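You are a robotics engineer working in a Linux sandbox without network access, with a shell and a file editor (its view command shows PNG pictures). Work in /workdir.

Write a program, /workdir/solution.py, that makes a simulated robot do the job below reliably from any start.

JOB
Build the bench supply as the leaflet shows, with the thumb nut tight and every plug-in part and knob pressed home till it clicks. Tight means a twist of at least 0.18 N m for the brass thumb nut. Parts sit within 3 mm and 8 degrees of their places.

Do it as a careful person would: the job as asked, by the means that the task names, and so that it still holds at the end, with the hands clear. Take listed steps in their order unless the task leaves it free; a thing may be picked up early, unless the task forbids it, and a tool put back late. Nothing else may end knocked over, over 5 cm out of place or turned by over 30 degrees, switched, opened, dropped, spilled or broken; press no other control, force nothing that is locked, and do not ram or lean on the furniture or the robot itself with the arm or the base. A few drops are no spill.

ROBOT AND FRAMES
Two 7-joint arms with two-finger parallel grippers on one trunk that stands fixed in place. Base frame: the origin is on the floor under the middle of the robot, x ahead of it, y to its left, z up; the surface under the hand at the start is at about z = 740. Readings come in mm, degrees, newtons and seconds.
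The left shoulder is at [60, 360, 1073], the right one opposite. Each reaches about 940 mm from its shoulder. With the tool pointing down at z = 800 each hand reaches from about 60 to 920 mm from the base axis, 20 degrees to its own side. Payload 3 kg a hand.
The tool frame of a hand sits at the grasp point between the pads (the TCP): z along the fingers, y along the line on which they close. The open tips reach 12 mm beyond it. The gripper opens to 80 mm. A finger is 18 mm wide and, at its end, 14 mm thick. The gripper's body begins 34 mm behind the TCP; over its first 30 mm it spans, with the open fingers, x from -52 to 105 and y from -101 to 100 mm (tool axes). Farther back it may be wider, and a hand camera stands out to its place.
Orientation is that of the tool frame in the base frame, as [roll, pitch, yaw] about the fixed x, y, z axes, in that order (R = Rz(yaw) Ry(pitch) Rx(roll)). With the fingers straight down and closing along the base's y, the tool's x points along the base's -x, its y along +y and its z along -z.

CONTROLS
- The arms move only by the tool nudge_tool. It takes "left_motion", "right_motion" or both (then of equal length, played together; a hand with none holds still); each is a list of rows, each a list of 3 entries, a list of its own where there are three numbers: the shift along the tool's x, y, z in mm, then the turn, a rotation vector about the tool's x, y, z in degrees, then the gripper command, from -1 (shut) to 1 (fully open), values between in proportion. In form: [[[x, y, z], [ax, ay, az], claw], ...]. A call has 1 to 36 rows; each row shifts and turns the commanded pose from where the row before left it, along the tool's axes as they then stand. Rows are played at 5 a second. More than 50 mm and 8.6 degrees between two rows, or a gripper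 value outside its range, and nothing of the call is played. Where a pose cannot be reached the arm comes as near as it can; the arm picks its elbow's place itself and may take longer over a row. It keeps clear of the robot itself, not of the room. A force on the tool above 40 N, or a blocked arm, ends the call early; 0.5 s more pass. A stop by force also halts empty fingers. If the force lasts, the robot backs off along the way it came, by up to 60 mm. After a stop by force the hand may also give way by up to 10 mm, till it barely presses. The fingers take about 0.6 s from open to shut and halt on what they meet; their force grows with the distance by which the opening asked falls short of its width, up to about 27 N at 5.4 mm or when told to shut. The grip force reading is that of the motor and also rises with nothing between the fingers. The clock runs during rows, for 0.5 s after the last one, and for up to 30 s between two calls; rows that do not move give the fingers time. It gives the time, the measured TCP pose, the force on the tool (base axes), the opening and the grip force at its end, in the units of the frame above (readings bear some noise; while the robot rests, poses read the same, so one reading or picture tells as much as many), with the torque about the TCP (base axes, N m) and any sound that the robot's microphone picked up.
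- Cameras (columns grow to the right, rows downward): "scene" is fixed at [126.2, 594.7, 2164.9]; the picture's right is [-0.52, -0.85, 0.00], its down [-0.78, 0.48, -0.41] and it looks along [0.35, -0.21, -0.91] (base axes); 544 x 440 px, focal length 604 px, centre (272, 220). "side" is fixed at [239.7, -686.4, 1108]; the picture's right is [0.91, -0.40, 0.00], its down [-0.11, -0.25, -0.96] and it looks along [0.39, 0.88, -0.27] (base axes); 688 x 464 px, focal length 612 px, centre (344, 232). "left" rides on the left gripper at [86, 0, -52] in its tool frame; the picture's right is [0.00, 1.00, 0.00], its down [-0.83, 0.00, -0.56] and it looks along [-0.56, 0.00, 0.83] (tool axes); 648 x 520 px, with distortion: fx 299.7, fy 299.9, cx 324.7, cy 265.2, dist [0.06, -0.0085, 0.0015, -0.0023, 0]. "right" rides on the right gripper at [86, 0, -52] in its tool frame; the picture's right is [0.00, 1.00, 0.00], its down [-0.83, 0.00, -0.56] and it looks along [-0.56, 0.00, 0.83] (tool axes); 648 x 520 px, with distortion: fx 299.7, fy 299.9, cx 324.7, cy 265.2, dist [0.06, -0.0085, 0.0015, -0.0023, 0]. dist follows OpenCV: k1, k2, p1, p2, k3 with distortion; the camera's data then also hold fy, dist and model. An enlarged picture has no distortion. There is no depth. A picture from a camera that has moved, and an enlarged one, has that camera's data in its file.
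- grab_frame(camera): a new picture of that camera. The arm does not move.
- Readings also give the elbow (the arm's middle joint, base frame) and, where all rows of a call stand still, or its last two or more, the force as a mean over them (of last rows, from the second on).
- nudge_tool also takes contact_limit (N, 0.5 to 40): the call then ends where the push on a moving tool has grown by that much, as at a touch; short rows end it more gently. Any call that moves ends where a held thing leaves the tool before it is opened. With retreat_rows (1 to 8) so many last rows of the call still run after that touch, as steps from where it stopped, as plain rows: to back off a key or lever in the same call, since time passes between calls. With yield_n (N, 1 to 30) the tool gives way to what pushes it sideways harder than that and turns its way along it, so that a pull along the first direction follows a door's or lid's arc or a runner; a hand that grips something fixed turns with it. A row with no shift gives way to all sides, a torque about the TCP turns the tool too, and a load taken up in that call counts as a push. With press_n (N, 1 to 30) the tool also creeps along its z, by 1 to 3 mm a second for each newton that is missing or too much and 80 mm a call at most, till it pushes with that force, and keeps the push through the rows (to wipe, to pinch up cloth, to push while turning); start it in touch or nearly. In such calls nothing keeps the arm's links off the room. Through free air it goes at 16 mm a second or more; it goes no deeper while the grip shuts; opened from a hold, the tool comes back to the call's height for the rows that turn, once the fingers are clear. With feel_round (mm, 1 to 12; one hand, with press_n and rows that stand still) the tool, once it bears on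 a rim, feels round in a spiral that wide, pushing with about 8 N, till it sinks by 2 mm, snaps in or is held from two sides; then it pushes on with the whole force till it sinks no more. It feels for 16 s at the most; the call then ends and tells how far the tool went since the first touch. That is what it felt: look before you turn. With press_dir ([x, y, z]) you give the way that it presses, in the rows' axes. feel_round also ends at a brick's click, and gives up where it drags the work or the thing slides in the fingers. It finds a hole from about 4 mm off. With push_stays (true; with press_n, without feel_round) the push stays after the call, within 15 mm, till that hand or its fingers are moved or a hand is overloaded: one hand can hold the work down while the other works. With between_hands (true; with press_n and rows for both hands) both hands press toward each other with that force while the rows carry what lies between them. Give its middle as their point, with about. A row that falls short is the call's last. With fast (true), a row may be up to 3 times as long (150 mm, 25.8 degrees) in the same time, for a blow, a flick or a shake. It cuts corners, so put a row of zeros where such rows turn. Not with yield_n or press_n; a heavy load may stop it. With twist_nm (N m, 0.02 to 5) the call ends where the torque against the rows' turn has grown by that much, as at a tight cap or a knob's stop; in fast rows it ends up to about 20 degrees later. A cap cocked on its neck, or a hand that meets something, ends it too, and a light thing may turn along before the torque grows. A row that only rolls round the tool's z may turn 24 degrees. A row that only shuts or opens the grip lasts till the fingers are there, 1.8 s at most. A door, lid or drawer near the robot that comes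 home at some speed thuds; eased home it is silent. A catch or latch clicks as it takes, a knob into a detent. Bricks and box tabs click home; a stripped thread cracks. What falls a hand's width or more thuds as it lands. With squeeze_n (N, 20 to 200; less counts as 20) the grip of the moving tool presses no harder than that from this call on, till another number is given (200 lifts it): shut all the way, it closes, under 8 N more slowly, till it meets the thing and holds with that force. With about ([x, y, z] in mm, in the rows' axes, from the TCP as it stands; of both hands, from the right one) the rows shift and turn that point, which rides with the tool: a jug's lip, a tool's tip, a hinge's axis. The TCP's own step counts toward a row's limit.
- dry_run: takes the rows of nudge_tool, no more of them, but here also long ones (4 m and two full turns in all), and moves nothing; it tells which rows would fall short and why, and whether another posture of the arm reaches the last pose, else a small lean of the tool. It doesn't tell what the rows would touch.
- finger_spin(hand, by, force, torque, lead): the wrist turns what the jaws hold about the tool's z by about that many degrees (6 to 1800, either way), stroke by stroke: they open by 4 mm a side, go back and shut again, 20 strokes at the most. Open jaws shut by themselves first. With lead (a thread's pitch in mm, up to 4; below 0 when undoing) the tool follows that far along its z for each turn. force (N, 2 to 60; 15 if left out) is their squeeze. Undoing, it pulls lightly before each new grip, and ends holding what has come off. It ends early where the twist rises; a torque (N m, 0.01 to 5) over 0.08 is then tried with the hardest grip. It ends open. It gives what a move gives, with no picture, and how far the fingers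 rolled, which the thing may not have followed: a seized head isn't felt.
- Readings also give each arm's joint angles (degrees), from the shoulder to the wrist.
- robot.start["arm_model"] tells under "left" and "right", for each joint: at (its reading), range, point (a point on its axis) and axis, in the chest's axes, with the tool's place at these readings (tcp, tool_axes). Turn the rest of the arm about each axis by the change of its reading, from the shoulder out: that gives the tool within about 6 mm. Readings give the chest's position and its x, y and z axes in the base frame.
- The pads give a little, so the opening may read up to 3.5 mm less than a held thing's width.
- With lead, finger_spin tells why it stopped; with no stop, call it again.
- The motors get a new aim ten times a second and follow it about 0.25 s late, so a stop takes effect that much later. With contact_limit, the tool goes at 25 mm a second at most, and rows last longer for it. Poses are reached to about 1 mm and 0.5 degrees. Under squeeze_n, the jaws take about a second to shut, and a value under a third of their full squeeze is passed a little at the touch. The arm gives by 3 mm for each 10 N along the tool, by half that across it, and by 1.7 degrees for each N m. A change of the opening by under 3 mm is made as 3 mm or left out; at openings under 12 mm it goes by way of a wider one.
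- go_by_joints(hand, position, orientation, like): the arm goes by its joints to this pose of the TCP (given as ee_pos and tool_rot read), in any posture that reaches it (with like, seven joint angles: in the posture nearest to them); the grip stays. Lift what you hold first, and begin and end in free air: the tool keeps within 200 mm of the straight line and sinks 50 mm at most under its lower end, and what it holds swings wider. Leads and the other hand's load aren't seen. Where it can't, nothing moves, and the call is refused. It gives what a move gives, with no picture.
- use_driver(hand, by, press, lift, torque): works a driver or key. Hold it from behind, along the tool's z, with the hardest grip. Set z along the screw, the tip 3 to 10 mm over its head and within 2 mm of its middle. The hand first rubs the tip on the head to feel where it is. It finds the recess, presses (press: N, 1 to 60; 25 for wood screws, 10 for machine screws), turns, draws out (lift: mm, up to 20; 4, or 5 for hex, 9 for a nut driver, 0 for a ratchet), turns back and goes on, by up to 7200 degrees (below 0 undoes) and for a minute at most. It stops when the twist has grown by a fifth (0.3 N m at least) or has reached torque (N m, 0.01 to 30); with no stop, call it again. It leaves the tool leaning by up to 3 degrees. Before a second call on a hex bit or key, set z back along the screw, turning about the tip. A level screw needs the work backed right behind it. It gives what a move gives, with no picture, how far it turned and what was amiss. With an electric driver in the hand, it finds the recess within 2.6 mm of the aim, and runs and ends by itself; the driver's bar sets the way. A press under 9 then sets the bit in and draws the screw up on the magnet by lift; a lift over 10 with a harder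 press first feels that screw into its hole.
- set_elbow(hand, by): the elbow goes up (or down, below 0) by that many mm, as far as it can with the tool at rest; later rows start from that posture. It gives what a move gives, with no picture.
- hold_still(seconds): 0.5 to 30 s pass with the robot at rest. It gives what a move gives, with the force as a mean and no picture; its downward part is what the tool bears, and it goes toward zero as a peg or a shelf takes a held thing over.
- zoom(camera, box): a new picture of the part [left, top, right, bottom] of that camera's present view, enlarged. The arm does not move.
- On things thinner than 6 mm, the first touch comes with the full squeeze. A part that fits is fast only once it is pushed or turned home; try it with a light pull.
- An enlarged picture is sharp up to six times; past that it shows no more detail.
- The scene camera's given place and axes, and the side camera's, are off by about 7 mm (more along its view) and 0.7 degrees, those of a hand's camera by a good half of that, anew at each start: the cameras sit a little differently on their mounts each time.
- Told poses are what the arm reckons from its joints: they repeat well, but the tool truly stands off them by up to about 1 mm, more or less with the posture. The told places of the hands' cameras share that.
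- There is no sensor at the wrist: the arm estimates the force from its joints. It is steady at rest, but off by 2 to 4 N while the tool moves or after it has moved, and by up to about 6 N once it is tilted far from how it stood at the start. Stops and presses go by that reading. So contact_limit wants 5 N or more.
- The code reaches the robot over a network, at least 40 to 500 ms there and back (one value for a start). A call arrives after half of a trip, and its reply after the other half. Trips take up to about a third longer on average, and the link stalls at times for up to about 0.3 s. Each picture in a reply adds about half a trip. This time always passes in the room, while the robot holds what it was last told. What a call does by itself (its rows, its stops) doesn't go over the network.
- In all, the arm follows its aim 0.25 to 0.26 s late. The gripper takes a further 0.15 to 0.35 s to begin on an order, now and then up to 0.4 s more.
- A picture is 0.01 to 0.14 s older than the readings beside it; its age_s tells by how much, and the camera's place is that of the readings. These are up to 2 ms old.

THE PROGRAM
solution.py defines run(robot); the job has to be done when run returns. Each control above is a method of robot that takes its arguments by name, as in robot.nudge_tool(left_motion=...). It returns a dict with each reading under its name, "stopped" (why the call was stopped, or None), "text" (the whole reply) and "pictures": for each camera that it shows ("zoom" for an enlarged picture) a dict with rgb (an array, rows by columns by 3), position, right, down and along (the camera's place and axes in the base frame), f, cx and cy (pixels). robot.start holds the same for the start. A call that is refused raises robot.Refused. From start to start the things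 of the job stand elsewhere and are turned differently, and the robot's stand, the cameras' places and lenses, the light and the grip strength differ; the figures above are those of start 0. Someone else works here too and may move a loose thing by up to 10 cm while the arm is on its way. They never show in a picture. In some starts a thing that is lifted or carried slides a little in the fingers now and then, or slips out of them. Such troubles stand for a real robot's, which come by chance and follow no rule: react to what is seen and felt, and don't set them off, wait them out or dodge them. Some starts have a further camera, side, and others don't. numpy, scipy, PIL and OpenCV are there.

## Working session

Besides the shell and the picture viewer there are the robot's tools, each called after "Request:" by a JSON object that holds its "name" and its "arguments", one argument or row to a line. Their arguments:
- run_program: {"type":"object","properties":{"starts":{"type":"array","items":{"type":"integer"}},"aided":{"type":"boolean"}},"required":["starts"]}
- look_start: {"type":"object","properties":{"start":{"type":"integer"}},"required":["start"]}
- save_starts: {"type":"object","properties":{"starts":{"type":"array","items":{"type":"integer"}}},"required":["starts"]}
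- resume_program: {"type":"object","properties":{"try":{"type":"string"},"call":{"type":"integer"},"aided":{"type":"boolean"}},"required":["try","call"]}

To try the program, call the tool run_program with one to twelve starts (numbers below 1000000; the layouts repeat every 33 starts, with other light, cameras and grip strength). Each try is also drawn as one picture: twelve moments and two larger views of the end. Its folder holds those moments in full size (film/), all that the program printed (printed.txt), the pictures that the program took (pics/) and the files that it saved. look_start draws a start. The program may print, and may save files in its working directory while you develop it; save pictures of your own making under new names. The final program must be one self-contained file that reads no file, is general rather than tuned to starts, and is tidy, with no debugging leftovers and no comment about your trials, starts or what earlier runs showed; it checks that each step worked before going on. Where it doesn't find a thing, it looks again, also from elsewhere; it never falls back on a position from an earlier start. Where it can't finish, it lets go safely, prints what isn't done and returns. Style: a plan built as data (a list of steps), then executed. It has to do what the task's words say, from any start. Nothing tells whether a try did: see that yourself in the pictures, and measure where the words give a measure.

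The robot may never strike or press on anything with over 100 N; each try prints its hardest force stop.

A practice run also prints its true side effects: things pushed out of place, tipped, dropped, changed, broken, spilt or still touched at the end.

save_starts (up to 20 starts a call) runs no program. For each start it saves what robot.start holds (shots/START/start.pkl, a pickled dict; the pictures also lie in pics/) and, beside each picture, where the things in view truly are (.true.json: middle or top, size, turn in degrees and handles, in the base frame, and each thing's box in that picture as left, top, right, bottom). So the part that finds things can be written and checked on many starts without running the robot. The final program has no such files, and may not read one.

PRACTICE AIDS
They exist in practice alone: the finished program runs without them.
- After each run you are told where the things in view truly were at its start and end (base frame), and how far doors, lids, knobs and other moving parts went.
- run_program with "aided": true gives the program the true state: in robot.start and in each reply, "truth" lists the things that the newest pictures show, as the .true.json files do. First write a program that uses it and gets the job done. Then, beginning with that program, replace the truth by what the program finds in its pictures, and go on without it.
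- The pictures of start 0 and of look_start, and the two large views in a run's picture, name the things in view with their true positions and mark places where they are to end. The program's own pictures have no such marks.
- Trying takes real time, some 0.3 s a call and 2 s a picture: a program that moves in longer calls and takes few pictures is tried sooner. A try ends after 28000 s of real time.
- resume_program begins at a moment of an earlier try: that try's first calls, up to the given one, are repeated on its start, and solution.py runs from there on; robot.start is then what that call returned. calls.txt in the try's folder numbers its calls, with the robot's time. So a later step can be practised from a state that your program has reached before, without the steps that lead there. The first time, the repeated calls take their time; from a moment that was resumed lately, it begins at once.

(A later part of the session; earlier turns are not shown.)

```bash
cd /workdir; cat src/e_view.py src/f_find.py
```

```text
# ---------------------------------------------------------------- pictures

@dataclass
class Camera:
    """A hand's camera: its pose in the tool's frame, and the tint of the bench in its pictures."""
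    mount: np.ndarray
    tint: np.ndarray = None


class View:
    """An undistorted picture, with a mask of the pixels that may be used."""

    def __init__(self, picture, camera, tool, opening):
        self.camera, self.tool, self.opening, self.rgb = camera, tool, opening, picture['rgb']
        self.lens = np.array([[picture['f'], 0, picture['cx']], [0, picture['f'], picture['cy']], [0, 0, 1]])
        self.size = np.array(self.rgb.shape[1::-1])
        self.free = np.zeros(self.rgb.shape[:2], np.uint8)
        self.unhide()

    @property
    def pose(self):
        return self.tool @ self.camera.mount

    def pixels(self, points):
        """Where points that are given in the camera's frame show."""
        points = points @ self.lens.T
        return points[..., :2] / np.maximum(points[..., 2:], 5)

    def project(self, points):
        return self.pixels(carry(inverse(self.pose), points))

    def shows(self, pixels):
        column, row = np.moveaxis(np.clip(pixels + 0.5, 0, self.size - 1).astype(int), -1, 0)
        return self.free[row, column] > 0

    def unhide(self):
        self.free[3:-3, 3:-3] = 1

    def hide(self, solids, pose, margin=1.0):
        """Masks where solids show, and a margin (mm) round them."""
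        for solid in solids:
            points = carry(inverse(self.pose) @ pose, solid.corners)
            if points[:, 2].max() > 10:
                outline = cv2.convexHull(self.pixels(points).astype(np.int32))
                width = 2 * margin * self.lens[0, 0] / max(points[:, 2].mean(), 40)
                cv2.fillConvexPoly(self.free, outline, 0)
                cv2.polylines(self.free, [outline], True, 0, int(width) + 3)

    def reduced(self, point):
        """The picture at no more than a pixel and a half to the mm at a point."""
        factor = int(self.lens[0, 0] / np.linalg.norm(point - self.pose[:3, 3]) / 1.5 + 1)
        if factor == 1:
            return self
        width, height = self.size // factor
        rgb, free = (cv2.resize(image[:height * factor, :width * factor], (width, height),
                                interpolation=cv2.INTER_AREA) for image in (self.rgb, self.free))
        cx, cy = (self.lens[:2, 2] + 0.5) / factor - 0.5
        view = View(dict(rgb=rgb, f=self.lens[0, 0] / factor, cx=cx, cy=cy), self.camera, self.tool, self.opening)
        view.free &= free
        return view

    @cached_property
    def tones(self):
        return cv2.GaussianBlur(np.sqrt(self.rgb / np.float32(255)), (0, 0), 0.8)

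    @cached_property
    def strokes(self):
        """How plainly an edge runs through each pixel: cosine and sine of twice its normal's angle."""
        across, down = (cv2.Sobel(self.tones, cv2.CV_32F, *order, scale=1 / 8) for order in ((1, 0), (0, 1)))
        xx, yy, xy = (across ** 2).sum(2), (down ** 2).sum(2), (across * down).sum(2)
        strokes = np.dstack([xx - yy, 2 * xy]) / (xx + yy + 0.012 ** 2)[..., None]
        return (127 * cv2.GaussianBlur(strokes, (0, 0), 1.0)).astype(np.int8)

    @cached_property
    def evidence(self):
        """For each pixel and paint, how far the pixel speaks for it or against it."""
        rgb = cv2.GaussianBlur(self.rgb.astype(np.float32), (0, 0), 0.7) + 4
        if self.camera.tint is None:
            self.camera.tint = np.median((rgb / rgb[..., 1:2])[self.free > 0], axis=0) / [0.82, 1, 1.2]
        hue, saturation, light = cv2.split(cv2.cvtColor(rgb / np.float32(self.camera.tint), cv2.COLOR_RGB2HSV))
        hue = (hue + 60) % 360 - 60

        def within(values, limits, softness):
            return (np.minimum(values - limits[0], limits[1] - values) / softness + 0.5).clip(0, 1)

        def tinted(paint):
            return within(hue, paint.hue, 8) * within(saturation, paint.saturation, 0.1)

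        bench = tinted(BENCH) > 0.5
        light /= np.median(light[bench] if bench.mean() > 0.08 else light) / 1.15
        bench = tinted(BENCH) * within(light, BENCH.light, 0.2)
        layers = []
        for name, paint in PAINTS.items():
            alike = tinted(paint) * within(light, paint.light, 0.3)
            if name == 'black':
                alike = np.maximum(alike, 0.8 * within(light, (-1, 0.45), 0.2))
            layers.append(127 * (alike - (1 - alike) * (0.6 + bench * (paint.contrast - 0.6))))
        return np.dstack([layer.astype(np.int8) for layer in layers + [0 * hue]])

    def judge(self, shape, poses):
        """For each pose of a shape: sums of colour and edge evidence, their counts, and its area."""
        seen = (inverse(self.pose) @ poses).astype(np.float32)
        eyes = -np.einsum('nij,ni->nj', seen[:, :3, :3], seen[:, :3, 3]) - shape.middle
        numbers, aspect = np.unique((eyes @ DIRECTIONS.T).argmax(1), return_inverse=True)
        edges, faces, halos, areas = (np.array(column) for column in zip(*map(shape.aspect, numbers)))
        lens = self.lens.astype(np.float32) @ seen[:, :3]

        def locate(points):
            spots = lens[:, :, :3] @ points.transpose(0, 2, 1) + lens[:, :, 3:]
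            spots = spots[:, :2] / np.maximum(spots[:, 2:], 5)
            column, row = (np.clip(spots[:, k] + 0.5, 0, self.size[k] - 1).astype(np.int32) for k in (0, 1))
            index = row * self.size[0] + column
            return spots, index, self.free.ravel()[index].astype(np.float32)

        chosen = faces[aspect]
        _, index, painted = locate(shape.face[chosen])
        colour = self.evidence.ravel()[index * self.evidence.shape[2] + shape.paint[chosen]] * painted
        _, index, around = locate(halos[aspect])
        spill = self.evidence.ravel()[index * self.evidence.shape[2] + shape.main_paint].clip(0) * around
        chosen = edges[aspect]
        spots, index, outlined = locate(shape.edge[chosen])
        run = lens[:, :, :3] @ shape.along[chosen].transpose(0, 2, 1)
        x, y = (run[:, k] - spots[:, k] * run[:, 2] for k in (0, 1))
        strokes = self.strokes.reshape(-1, 2)[index]
        edge = (strokes[..., 0] * (y * y - x * x) - strokes[..., 1] * (2 * x * y)) / (x * x + y * y + 1e-3)
        return np.array([(colour.mean(1) - 1.2 * spill.mean(1)) / 127, (edge * outlined).mean(1) / 127,
                         painted.mean(1), outlined.mean(1), areas[aspect]])

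    def match(self, shape, seen, reach):
        """Looks for a shape's edges within reach (mm) of where they should show.

        Gives the edge samples, the pixels found for them, the normals there in mm a pixel, and
        how many samples were looked for."""
        shown, _ = shape.edges_from(inverse(seen)[:3, 3], lambda points: self.shows(self.pixels(carry(seen, points))))
        points = shape.edge[shown]
        if not len(points):
            return points, np.zeros((0, 2)), np.zeros((0, 2)), 0
        ahead = carry(seen, points)
        pixels = self.pixels(ahead)
        along = unit(self.pixels(carry(seen, points + 0.1 * shape.along[shown])) - pixels)
        normal = along[:, ::-1] * [-1, 1]
        grain = ahead[:, 2:] / self.lens[0, 0]
        span = np.maximum(reach / grain, 1.6)
        steps = np.arange(-span.max() - 1, span.max() + 1.5, 0.5)
        profile = 0
        for aside in (-1.5, 0, 1.5):
            line = ((pixels + aside * along)[:, None] + steps[:, None] * normal[:, None]).astype(np.float32)
            profile += cv2.remap(self.tones, line, None, cv2.INTER_LINEAR, borderMode=cv2.BORDER_REPLICATE) / 3
        slope = np.linalg.norm(profile[:, 2:] - profile[:, :-2], axis=2)
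        before, here, after, steps = slope[:, :-2], slope[:, 1:-1], slope[:, 2:], steps[2:-2]
        appeal = np.minimum(here, 0.06) * (here > before) * (here >= after) * (here > 0.012)
        appeal *= np.exp(-0.5 * (steps / (0.6 * span)) ** 2) * (abs(steps) <= span)
        best = np.arange(len(points)), appeal.argmax(1)
        before, here, after = before[best], here[best], after[best]
        offset = steps[best[1]] + 0.25 * (before - after) / np.minimum(before - 2 * here + after, -1e-9)
        pixels = pixels + normal * offset[:, None]
        found = (appeal[best] > 0) & self.shows(pixels)
        return points[found], pixels[found], (normal * grain)[found], len(points)


def fit_edges(pairs, seen_with, doubt, reaches):
    """Finds the unknowns that lay the edges of shapes onto those of pictures.

    pairs are (view, shape); seen_with(unknowns) gives each shape's pose in its camera's frame;
    doubt is how far each unknown may lie from zero. Also gives the share of edges that fit."""
    doubt = np.asarray(doubt, float)
    unknowns, support = np.zeros(len(doubt)), 0.0
    for reach in reaches:
        matches = [view.match(shape, seen, reach) for (view, shape), seen in zip(pairs, seen_with(unknowns))]

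        def misses(values):
            return np.concatenate([((view.pixels(carry(seen, points)) - pixels) * normals).sum(1)
                                   for (view, _), seen, (points, pixels, normals, _)
                                   in zip(pairs, seen_with(values), matches)])
        miss = misses(unknowns)
        if len(miss) < 12:
            return unknowns, 0.0
        slopes = np.transpose([misses(unknowns + step) - miss for step in np.eye(len(doubt)) * 0.01]) / 0.01
        grain = np.concatenate([np.linalg.norm(normals, axis=1) for _, _, normals, _ in matches])
        step = np.zeros(len(doubt))
        for _ in range(6):
            weight = 3 / (1 + ((miss + slopes @ step) / (0.25 * reach + 0.3 * grain)) ** 2)
            step = -np.linalg.solve(slopes.T * weight @ slopes + np.diag(doubt ** -2),
                                    slopes.T * weight @ miss + unknowns / doubt ** 2)
        unknowns = unknowns + step
        support = (abs(miss + slopes @ step) < 0.25 + 0.6 * grain).sum() / sum(match[3] for match in matches)
    return unknowns, support


def refine(shape, views, pose, doubt=(4, 4, 4, 8, 8, 8), reaches=(2.5, 1.5, 0.9, 0.6), axes=None):
    """A shape's pose, fitted to its edges; doubt is along and about the axes of a given frame."""
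    pivot = frame(None if axes is None else axes[:3, :3], pose[:3, 3])
    eyes, rest = [inverse(view.pose) @ pivot for view in views], inverse(pivot) @ pose
    step, support = fit_edges([(view, shape) for view in views],
                              lambda step: [eye @ nudged(step) @ rest for eye in eyes], doubt, reaches)
    return pivot @ nudged(step) @ rest, support


def likeness(shape, views, poses):
    """How well the pictures bear out each pose, from -1 to 1, and the area that this rests on."""
    colour, edge, painted, outlined, area = sum(view.judge(shape, poses) for view in views)
    return (colour / (painted + 0.15) + edge / (outlined + 0.15)) / 2, area / len(views)


def jittered(poses, spread, random, axes=None):
    """Poses shifted and turned at random about their own origins, along the axes of a frame."""
    axes = np.eye(3) if axes is None else axes[:3, :3]
    steps = random.normal(size=(len(poses), 6)) * spread
    moved = poses.copy()
    moved[:, :3, :3] = Rotation.from_rotvec(steps[:, 3:] @ axes.T, degrees=True).as_matrix() @ poses[:, :3, :3]
    moved[:, :3, 3] += steps[:, :3] @ axes.T
    return moved


def climb(merit, seeds, spread, keep=10, settle=None, axes=None, apart=None):
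    """Improves the best unlike ones of many poses by random trials; gives them, the best first."""
    random = np.random.default_rng(0)
    settle = settle or (lambda poses: poses)
    seeds = settle(np.array(seeds))
    scores = np.concatenate([merit(seeds[k:k + 2000]) for k in range(0, len(seeds), 2000)])
    chosen = []
    for index in np.argsort(-scores)[:600]:
        if len(chosen) < keep and not (apart and chosen and not apart(seeds[index], seeds[chosen])):
            chosen.append(index)
    poses, scores = seeds[chosen], scores[chosen]
    for scale in (1, 1, 0.7, 0.7, 0.5, 0.4, 0.3, 0.2, 0.15):
        used = random.random((len(poses) * 30, 6)) < 0.6
        trials = settle(jittered(np.repeat(poses, 30, axis=0), scale * used * spread, random, axes))
        trial_scores = merit(trials).reshape(len(poses), 30)
        best = trial_scores.argmax(1)
        better = trial_scores.max(1) > scores
        poses[better] = trials.reshape(-1, 30, 4, 4)[better, best[better]]
        scores = np.maximum(scores, trial_scores.max(1))
    order = np.argsort(-scores)
    return poses[order], scores[order]


# ---------------------------------------------------------------- finding things

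def sight_fingers(view):
    """Shifts the mount of a picture's camera till the pads show where they are."""
    pads = Shape(finger_solids(view.opening)[:2], 1, 2)
    offsets = itertools.product(np.arange(-16, 17, 2), np.arange(-12, 13, 1.5), np.arange(-12, 13, 1.5))
    facing = frame(view.camera.mount[:3, :3] @ turn(X, -15)[:3, :3])
    seeds = [view.tool @ shift(carry(facing, offset[::-1])) for offset in offsets]
    poses, _ = climb(lambda poses: likeness(pads, [view], poses)[0], seeds, [1, 1, 1, 0, 0, 0], keep=20)
    fits = [refine(pads, [view], pose, (2, 2, 2, 0.01, 0.01, 0.01), (1, 0.6, 0.4)) for pose in poses[:5]]
    pose, support = max(fits, key=lambda fit: fit[1])
    view.camera.mount = inverse(pose) @ view.pose
    return support


def align(shape, views, pose, spread, doubt, reaches=(2.5, 1.5, 0.9, 0.6)):
    """A flat-lying shape's pose, searched for within spread (mm) of a guess, and its support."""
    steps = np.linspace(-spread, spread, int(spread / 1.2) * 2 + 1)
    seeds = [shift(x, y, 0) @ pose for x in steps for y in steps]
    turns = np.degrees(spread / shape.size.max()) / 3
    poses, _ = climb(lambda poses: likeness(shape, views, poses)[0], seeds,
                     [1.5, 1.5, min(doubt[2], 1.5), 0, 0, turns], keep=8,
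                     apart=lambda pose, others: distances(pose, others).min() > 2.5)
    return max((refine(shape, views, pose, doubt, reaches) for pose in poses[:3]), key=lambda fit: fit[1])


def distances(pose, others):
    return np.linalg.norm(others[:, :3, 3] - pose[:3, 3], axis=1)


def calibrate(finger_views, board_views, board):
    """Fits a camera's mount and the board's pose to pictures of the fingers and of the board."""
    camera = board_views[0].camera
    pairs = [(view, Shape(finger_solids(view.opening), 0.4, 20)) for view in finger_views]
    found = [inverse(camera.mount)] * len(pairs)
    for view in board_views:
        pose, support = align(BOARD, [view], board, 8, (4, 4, 4, 0.5, 0.5, 1))
        if support > 0.6:
            pairs.append((view, BOARD))
            found.append(inverse(view.pose) @ pose)
    if len(pairs) < len(finger_views) + 2:
        return board, 0.0

    def seen_with(values):
        tool_seen, moved = inverse(camera.mount) @ nudged(values[:6]), board @ nudged(values[6:])
        return [tool_seen @ inverse(view.tool) @ moved if shape is BOARD else tool_seen for view, shape in pairs]

    def misses(values):
        rows = [values / doubt]
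        for (view, shape), seen, alone in zip(pairs, seen_with(values), found):
            points = shape.edge[::25]
            pixels = view.pixels(carry(alone, points))
            rows.append((view.pixels(carry(seen, points)) - pixels)[view.shows(pixels)].ravel())
        return np.concatenate(rows)

    doubt = np.array([1, 1, 1, 1, 1, 1, 6, 6, 6, 0.02, 0.02, 2])
    rough = least_squares(misses, np.zeros(12), loss='soft_l1').x
    rest, support = fit_edges(pairs, lambda values: seen_with(rough + values), doubt, (1.2, 0.8, 0.5))
    camera.mount = inverse(nudged((rough + rest)[:6])) @ camera.mount
    return board @ nudged((rough + rest)[6:]), support


def spots_of(shape, views, corners, height, count):
    """Places on the bench, between two corners, that have the colours of a shape."""
    x, y = np.meshgrid(*(np.arange(low, high, 3.0) for low, high in zip(*corners)))
    points = np.dstack([x, y, 0 * x + height])
    shares = np.bincount(shape.paint, minlength=len(PAINTS)) / len(shape.paint)
    paints = np.flatnonzero(shares[:len(PAINTS)] > 0.08)
    total, weight = 0, 0.3
    for view in views:
        pixels = view.project(points)
        layer = view.evidence[..., paints].max(2).clip(0).astype(np.float32)
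        shown = view.shows(pixels)
        total = total + shown * cv2.remap(layer, pixels.astype(np.float32), None, cv2.INTER_LINEAR)
        weight = weight + shown
    width = np.median(shape.size) / 3
    score = cv2.GaussianBlur(total / weight / 127, (0, 0), width / 3)
    score -= 0.8 * cv2.GaussianBlur(score, (0, 0), width * 1.2)
    spots = []
    while len(spots) < count and score.max() > 0.04:
        spots.append(points.reshape(-1, 3)[score.argmax()])
        score[np.linalg.norm(points - spots[-1], axis=2) < 2.2 * width] = 0
    return spots


def best_views(views, point, count):
    """The pictures that show most of the surroundings of a point, and that largest."""
    around = point + 20 * DIRECTIONS[::8]

    def worth(view):
        ahead = carry(inverse(view.pose), point)
        return view.shows(view.project(around)).mean() ** 2 * view.lens[0, 0] / np.linalg.norm(ahead)
    return [view for view in sorted(views, key=worth, reverse=True)[:count] if worth(view) > 0.15]


def find_board(views, height):
    """The board's pose and its support, without a guess."""
    for spot in spots_of(BOARD, views, ((250, -400), (1000, 900)), height, 1):
        shown = best_views(views, spot, 1) or views[:1]
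        steps = np.arange(-48, 49, 8)
        seeds = [shift(spot + [x, y, 0]) @ turn(Z, yaw) for yaw in range(0, 360, 6) for x in steps for y in steps]
        poses, _ = climb(lambda poses: likeness(BOARD, shown, poses)[0], seeds, [5, 5, 1, 0, 0, 2], keep=24)
        return max((align(BOARD, shown, pose @ turn(Z, half), 9, (4, 4, 4, 0.5, 0.5, 2))
                    for pose in poses[:2] for half in (0, 180)), key=lambda fit: fit[1])
    return None, 0.0


def find_mat(views, board):
    """The pose of the mat that the board lies on, and its support."""
    seeds = [shift(board[:3, 3] + [x, y, -16]) for x in np.arange(-130, 131, 3) for y in np.arange(-250, 251, 4)]
    poses, _ = climb(lambda poses: likeness(MAT, views, poses)[0], seeds, [3, 3, 0, 0, 0, 1.5], keep=20)
    return refine(MAT, views, poses[0], (4, 4, 0.01, 0.01, 0.01, 1), (4, 2.5, 1.5, 1))


def find_leaflet(views, mat):
    """The pose of the leaflet that leans behind the mat, and its support."""
    seeds = [mat @ shift(x, y, 0) @ LEAFLET_ON_MAT for x in np.arange(-50, 51, 4) for y in np.arange(-150, 151, 5)]
    poses, _ = climb(lambda poses: likeness(LEAFLET, views, poses)[0], seeds, [4, 4, 0, 0, 0, 3], keep=20)
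    return refine(LEAFLET, views, poses[0], (5, 5, 1, 0.5, 1, 2), (4, 2.5, 1.5))


class Ground:
    """The heights that loose parts can rest on."""
    CORNER, CELL = np.array([100, -700]), 2.0

    def __init__(self, table, things):
        self.heights = np.full((900, 550), table, np.float32)
        outlines = [carry(pose, solid.corners) for solids, pose in things for solid in solids]
        for points in sorted(outlines, key=lambda points: points[:, 2].max()):
            cells = np.int32(16 * (points[:, :2] - self.CORNER) / self.CELL)
            cv2.fillConvexPoly(self.heights, cv2.convexHull(cells), float(points[:, 2].max()), shift=4)
        self.heights = cv2.erode(self.heights, np.ones((2, 2), np.uint8))

    def under(self, points):
        cells = np.clip((points[..., :2] - self.CORNER) / self.CELL + 0.5, 0, [549, 899]).astype(int)
        return self.heights[cells[..., 1], cells[..., 0]]

    def drop(self, kind, poses):
        """The poses raised or lowered till the part touches."""
        points = kind.rim @ poses[:, :3, :3].transpose(0, 2, 1) + poses[:, None, :3, 3]
        poses = poses.copy()
        poses[:, 2, 3] += (self.under(points) - points[..., 2]).max(1)
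        return poses


RESTS = [np.eye(4), turn(X, 90), turn(Y, 90), turn(X, 180)]


@dataclass
class Sighting:
    kind: Kind
    pose: np.ndarray
    quality: float
    support: float


def search_part(kind, views, spot, ground, guess=None):
    """The likeliest pose of a part that rests near a spot."""
    random = np.random.default_rng(1)
    steps = np.array([-1, 0, 1]) * kind.radius / 4
    seeds = np.array([shift(spot + [x, y, 0]) @ turn(Z, yaw) @ rest
                      for rest in RESTS for yaw in range(0, 360, 15) for x in steps for y in steps])
    seeds = np.vstack([seeds, jittered(seeds, [3, 3, 0, 16, 16, 5], random)])
    if guess is not None:
        seeds = np.vstack([seeds, [guess], jittered(np.array([guess] * 200), [1.5, 1.5, 0, 4, 4, 4], random)])

    coarse = [view.reduced(spot) for view in views]

    def merit(poses):
        quality, area = likeness(kind.shape, coarse, poses)
        askew = np.sqrt(1 - np.minimum(abs(poses[:, 2, 2:] if kind.round else poses[:, 2, :3]), 1) ** 2)
        askew = np.minimum(askew.min(1), abs(poses[:, 2, 2])) if kind.round else askew.min(1)
        return quality * (area / kind.radius ** 2) ** 0.3 - 0.15 * np.minimum(askew, 0.3) - 0.02 * (poses[:, 2, 2] < -0.7)

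    def apart(pose, others):
        alike = others[:, :3, 2] @ pose[:3, 2] > 0.95
        if not kind.round:
            alike &= abs(others[:, :3, 0] @ pose[:3, 0]) > 0.95
        return not (alike & (distances(pose, others) < kind.radius / 3)).any()

    poses, scores = climb(merit, seeds, [2.5, 2.5, 0, 8, 8, 8], 10, lambda poses: ground.drop(kind, poses), apart=apart)
    fits = [refine(kind.shape, views, pose, (2, 2, 1.5, 5, 5, 5), (1.8, 1.2, 0.8, 0.6))
            for pose in poses[:3][scores[:3] > scores[0] - 0.06]]
    poses, supports = (np.array(column) for column in zip(*fits))
    best = (merit(poses) + 0.3 * supports).argmax()
    return Sighting(kind, poses[best], likeness(kind.shape, coarse, poses)[0][best], supports[best])


def search_held(kind, views, guess, tool, spread):
    """The likeliest pose of a part in the fingers; spread is along and about the tool's axes."""
    spread = np.array(spread, float)
    coarse = [view.reduced(guess[:3, 3]) for view in views]
    seeds = np.vstack([[guess], jittered(np.array([guess] * 1500), spread, np.random.default_rng(2), tool)])

    def merit(poses):
        shifts = (poses[:, :3, 3] - guess[:3, 3]) @ tool[:3, :3]
        turns = Rotation.from_matrix(poses[:, :3, :3] @ guess[:3, :3].T).as_rotvec(degrees=True) @ tool[:3, :3]
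        return likeness(kind.shape, coarse, poses)[0] - 0.012 * ((np.c_[shifts, turns] / spread) ** 2).sum(1)

    poses, _ = climb(merit, seeds, spread / 3, 8, axes=tool)
    fits = [refine(kind.shape, views, pose, spread / 2, (1.5, 1, 0.7, 0.5), tool) for pose in (guess, *poses[:2])]
    poses, supports = (np.array(column) for column in zip(*fits))
    best = (merit(poses) + 0.5 * supports).argmax()
    return Sighting(kind, poses[best], likeness(kind.shape, coarse, poses)[0][best], supports[best])


def overlap(kind, pose, other, other_pose):
    """Whether two parts would have to lie in one another."""
    if np.linalg.norm(pose[:3, 3] - other_pose[:3, 3]) > kind.radius + other.radius:
        return False
    return any((abs(carry(inverse(there) @ here, 0.6 * a.rim)) < b.shape.size / 2).all(1).mean() > 0.1
               for a, here, b, there in ((kind, pose, other, other_pose), (other, other_pose, kind, pose)))


def find_parts(kinds, rivals, views, corners, ground):
    """Sightings of as many of the wanted parts as the pictures show."""
    sightings = []
    for kind in dict.fromkeys(kinds):
        alike = sum(other.shape.main_paint == kind.shape.main_paint for other in rivals)
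        for spot in spots_of(kind.shape, views, corners, ground.heights.min() + 18, alike + 3):
            shown = best_views(views, spot, 3)
            if shown:
                sightings.append(search_part(kind, shown, spot, ground))
    taken = []
    for sighting in sorted(sightings, key=lambda s: -s.quality - 0.3 * s.support):
        if (sighting.quality > 0.2 and sum(s.kind is sighting.kind for s in taken) < kinds.count(sighting.kind)
                and not any(overlap(sighting.kind, sighting.pose, s.kind, s.pose) for s in taken)):
            taken.append(sighting)
    return taken
```

```bash
cd /workdir; cat src/g_room.py src/h_rig.py
```

```text
# ---------------------------------------------------------------- room for the hands

TIP = 12.3


def hand_boxes(inner, outer, load=None):
    """Boxes round a hand whose jaws move between two openings, with what lies behind each.

    Gives their middles and half sizes in the tool's frame; load is points that ride with it."""
    boxes = [((-36, -105, -260), (36, 105, -32)), ((-55, -20, -260), (0, 20, -36)),
             ((0, -22, -260), (109, 22, -29)), ((-78, -78, -280), (78, 78, -108))]
    for side in (-1, 1):
        for x, thick, z in ((9, 14.5, TIP), (10, 21, -5), (10.5, 27, -13)):
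            near, far = sorted((side * inner / 2, side * (outer / 2 + thick)))
            boxes.append(((-x, near, -40), (x, far, z)))
    if load is not None:
        boxes.append((load.min(0), load.max(0)))
    low, high = np.array(boxes, np.float32).transpose(1, 0, 2)
    return (low + high) / 2, (high - low) / 2


def room_between(tool, boxes, other_tools, other_boxes):
    """The least distance between one hand and the other in each of its poses."""
    others = inverse(tool) @ other_tools
    own = np.broadcast_to(np.eye(3), (len(others), 3, 3))
    theirs = others[:, :3, :3].transpose(0, 2, 1)
    axes = np.concatenate([own, theirs, unit(np.cross(own[:, :, None], theirs[:, None]).reshape(-1, 9, 3))], 1)
    turned = axes @ others[:, :3, :3]
    apart = (axes @ boxes[0].T)[..., None] - (turned @ other_boxes[0].T + axes @ others[:, :3, 3:])[:, :, None]
    spans = (abs(axes) @ boxes[1].T)[..., None] + (abs(turned) @ other_boxes[1].T)[:, :, None]
    real = np.linalg.norm(axes, axis=2)[..., None, None] > 0.5
    return np.where(real, abs(apart) - spans, -1e3).max(1).min((1, 2))


class Obstacles:
    """Points on things, and planes (normal and offset) that the hands keep in front of."""

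    def __init__(self, points, planes=()):
        self.points, self.planes = np.float32(points).reshape(-1, 3), np.reshape(planes, (-1, 4))

    def near(self, point, radius):
        return Obstacles(self.points[np.linalg.norm(self.points[:, :2] - point[:2], axis=1) < radius], self.planes)

    def room(self, tool, boxes, enough=8.0):
        """How far the boxes of a hand stay from everything, up to enough."""
        middles, halves = boxes
        facing = self.planes[:, :3] @ tool[:3, :3]
        offsets = self.planes[:, :3] @ tool[:3, 3] + self.planes[:, 3]
        room = (facing @ middles.T - abs(facing) @ halves.T + offsets[:, None]).min(initial=enough)
        points = np.float32(tool[:3, :3].T) @ (self.points - np.float32(tool[:3, 3])).T
        points = points[:, points[2] < (middles + halves)[:, 2].max() + enough]
        for middle, half in zip(middles, halves):
            close = points[:, abs(points[0] - middle[0]) < half[0] + enough]
            room = (abs(close - middle[:, None]) - half[:, None]).max(0).min(initial=room)
        return room


@dataclass(eq=False)
class Part:
    """A part and its pose, which is None while it is held or has not been found."""
    kind: Kind
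    pose: np.ndarray = None
    seated: bool = False


class Bench:
    """What is known of where things are."""

    def __init__(self, kinds):
        self.parts = [Part(kind) for kind in kinds]
        self.board = self.mat = self.leaflet = None

    @property
    def table(self):
        return 740 if self.board is None else self.board[2, 3] - 28

    def placed(self, without=None):
        return [part for part in self.parts if part.pose is not None and part is not without]

    def obstacles(self, without=None):
        things = [(BOARD, self.board), (MAT, self.mat), (SILL, self.mat)]
        things += [(part.kind.shape, part.pose) for part in self.placed(without)]
        planes = [(0, 0, 1, -self.table)]
        if self.leaflet is not None:
            things += [(LEAFLET, self.leaflet @ shift(-4, y, 4)) for y in (-6, 6)]
        if self.mat is not None:
            planes += [np.r_[-self.mat[:3, k], self.mat[:3, k] @ self.mat[:3, 3] + wall] for k, wall in enumerate(WALLS)]
        points = [carry(pose, shape.surface) for shape, pose in things if pose is not None]
        return Obstacles(np.vstack(points + [np.zeros((0, 3))]), planes)

    def ground(self):
        things = [(BOARD.solids, self.board), (MAT.solids, self.mat)]
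        return Ground(self.table, things + [(part.kind.shape.solids, part.pose) for part in self.parts if part.seated])

    def mask(self, view, without=None, fittings=True, loose=False):
        """Masks the fingers and the things that are known; the loose parts only if asked."""
        view.unhide()
        view.hide(finger_solids(view.opening), view.tool, 1.5)
        if fittings and self.board is not None:
            view.hide(FITTINGS, self.board, 0.3)
        if fittings and self.mat is not None:
            view.hide(STANDS, self.mat, 0.3)
        if self.leaflet is not None:
            view.hide(LEAFLET.solids + [LEAFLET_FOOT], self.leaflet, 3)
        for part in self.placed(without):
            if part.seated or loose:
                view.hide(part.kind.shape.solids, part.pose, 0.7)
        return view


# ---------------------------------------------------------------- moving

def rows_through(start, path, claw, stride=(48, 8.3)):
    """Rows of nudge_tool that lead from a pose through others."""
    rows = []
    for goal in path:
        whole, last = step_of(inverse(start) @ goal), start
        count = int(np.ceil(max(*np.divide(gap(start, goal), stride), 1)))
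        for k in range(1, count + 1):
            pose = start @ nudged(whole * k / count)
            step, last = step_of(inverse(last) @ pose), pose
            rows.append([step[:3].tolist(), step[3:].tolist(), claw])
        start = goal
    return rows


class Arm:
    """One arm with its hand and camera. load is the part it holds, at pose hold in the tool's frame."""

    def __init__(self, robot, side, readings, bench):
        self.robot, self.side, self.readings, self.bench = robot, side, readings, bench
        chest = frame(np.transpose(readings['chest axes']), readings['chest position'])
        self.linkage = Linkage(readings['arm_model'][side], chest)
        picture = readings['pictures'][side]
        axes = Rotation.from_matrix(np.transpose([picture['right'], picture['down'], picture['along']]))
        self.camera = Camera(inverse(self.pose) @ frame(axes.as_matrix(), picture['position']))
        self.picture_size = np.array(picture['rgb'].shape[1::-1])
        self.picture_centre, self.focal = np.array([picture['cx'], picture['cy']]), picture['f']
        self.claw, self.load, self.hold, self.other = 1.0, None, None, None

    def reading(self, name):
        return np.array(self.readings[f'{self.side}_{name}'], float)

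    @property
    def pose(self):
        return frame(Rotation.from_euler('xyz', self.reading('tool_rot'), degrees=True).as_matrix(),
                     self.reading('ee_pos'))

    @property
    def opening(self):
        return float(self.reading('opening'))

    def boxes(self):
        load = carry(self.hold, self.load.kind.shape.corners) if self.load else None
        return hand_boxes(0, self.opening, load)

    def call(self, control, **arguments):
        try:
            reply = getattr(self.robot, control)(**arguments)
        except self.robot.Refused as refusal:
            raise Trouble(f'{control} was refused: {refusal}') from refusal
        self.readings.update({name: value for name, value in reply.items() if name != 'pictures'})
        return reply

    def still(self, count):
        return [[[0, 0, 0], [0, 0, 0], self.claw]] * count

    def play(self, rows, **options):
        """Plays rows till they end or are stopped; gives the last reply."""
        for first in range(0, len(rows), 36):
            reply = self.call('nudge_tool', **{self.side + '_motion': rows[first:first + 36]}, **options)
            if reply['stopped']:
                break
        return reply

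    def follow(self, path, stride=(48, 8.3), **options):
        reply = self.play(rows_through(self.pose, path, self.claw, stride) + self.still(1), **options)
        if reply['stopped']:
            raise Trouble(f'the {self.side} hand was stopped: {reply["stopped"]}')

    def reach(self, goal, within=0.3, **options):
        """Goes straight to a pose and corrects what is left over."""
        for _ in range(4):
            distance, turned = gap(self.pose, goal)
            if distance < within and turned < within:
                return
            self.follow([goal], **options)
        if max(gap(self.pose, goal)) > max(1.5, 2 * within):
            raise Trouble(f'the {self.side} hand falls short of its aim')

    def open(self, width):
        self.claw = float(np.clip(width / 40 - 1, -1, 1))
        if abs(self.opening - width) > 1.5:
            self.play(self.still(2))

    def shut(self):
        self.claw = -1.0
        self.play(self.still(3))

    def route(self, start, joints, goal, obstacles):
        """A clear path up, across and down to a pose, and the posture at its end."""
        final = self.linkage.solve(goal)
        if final is None:
            return None
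        boxes, others = self.boxes(), self.other.boxes()
        count = int(max(abs(final - joints).max() / 7, gap(start, goal)[0] / 30)) + 1
        turns = [self.linkage.forward(joints + (final - joints) * k / count)[0] for k in range(1, count)]
        for rise in (0, 20, 45, 80, 120, 170):
            heights = np.maximum([start[2, 3], goal[2, 3]], min(start[2, 3], goal[2, 3]) + rise)
            ends = np.c_[[start[:2, 3], goal[:2, 3]], heights]
            path = [frame(pose[:3, :3], ends[0] + (ends[1] - ends[0]) * k / count)
                    for k, pose in enumerate([start, *turns, goal])]
            needed = min(15, *(obstacles.room(pose, boxes, 15) - 0.5 for pose in (start, goal))) if count < 3 else 15
            if all(obstacles.room(pose, boxes, 15) >= needed for pose in path) and (
                    room_between(self.other.pose, others, np.array(path), boxes).min() > 12):
                posture = joints
                for pose in path:
                    posture = posture if posture is None else self.linkage.solve(pose, posture)
                if posture is not None:
                    return path + [goal], final
        return None

    def travel(self, goal, within=2.0):
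        """Goes to a pose in free air, round whatever is in the way."""
        obstacles = self.bench.obstacles()
        for _ in range(2):
            start, joints = self.pose, self.reading('joint angles')
            direct = self.route(start, joints, goal, obstacles)
            path = direct[0] if direct else self.detour(start, joints, goal, obstacles)
            self.follow(path)
            if max(gap(self.pose, goal)) < 6:
                return self.reach(goal, within)
        raise Trouble(f'the {self.side} hand does not get to its aim')

    def detour(self, start, joints, goal, obstacles):
        shoulder = self.linkage.points[0]
        for ends in ((start, goal), (start,), (goal,), (start, goal, None)):
            stops = [frame(DOWN[:3, :3], shoulder + [400, -0.25 * shoulder[1], -100]) if end is None else
                     frame(end[:3, :3], np.r_[0.75 * end[:2, 3] + 0.25 * (shoulder[:2] + [200, 0]), self.bench.table + 210])
                     for end in ends]
            path, leg = [start], (None, joints)
            for stop in stops[:1] + stops[:0:-1] + [goal]:
                leg = leg and self.route(path[-1], leg[1], stop, obstacles)
                path += leg[0] if leg else []
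            if leg:
                return path
        raise Trouble(f'no clear way for the {self.side} hand')

    def park(self):
        sign = 1 if self.side == 'left' else -1
        goal = shift(380, 570 if sign > 0 else -500, self.bench.table + 250) @ pointing(0)
        if gap(self.pose, goal)[0] > 20:
            self.travel(goal, 6)

    def look(self, point=None, radius=None):
        """A picture: the whole view, or enlarged to a radius round a point."""
        half, centre = self.picture_size / 2, self.picture_size / 2
        if point is not None:
            ahead = carry(inverse(self.pose @ self.camera.mount), point)
            half = half * min(1, radius * self.focal / ahead[2] / half[1])
            centre = np.clip(self.picture_centre + self.focal * ahead[:2] / ahead[2], half, self.picture_size - half)
        reply = self.robot.zoom(camera=self.side, box=np.r_[centre - half, centre + half].round().astype(int).tolist())
        return self.bench.mask(View(reply['pictures']['zoom'], self.camera, self.pose, self.opening))

    def vantage(self, point, distance, slant, yaws):
        """A free tool pose from which the camera has a point in the middle of its view.

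        slant is the wished angle of that view from the vertical, yaws are the wished headings."""
        obstacles, boxes = self.bench.obstacles(), self.boxes()
        square = angle(self.camera.mount[:3, 2], Z)
        for more in (0, 10, 20, 30):
            for yaw in yaws:
                pose = pointing(yaw, square - slant - more)
                pose[:3, 3] = point - carry(pose @ self.camera.mount, distance * Z)
                if obstacles.room(pose, boxes, 25) >= 25:
                    joints = self.linkage.solve(pose)
                    if joints is not None and self.linkage.strain(joints) < 1:
                        return pose
        return None

    def bearing(self, point):
        x, y, _ = point - self.linkage.points[0]
        return np.degrees(np.arctan2(y, x))
```

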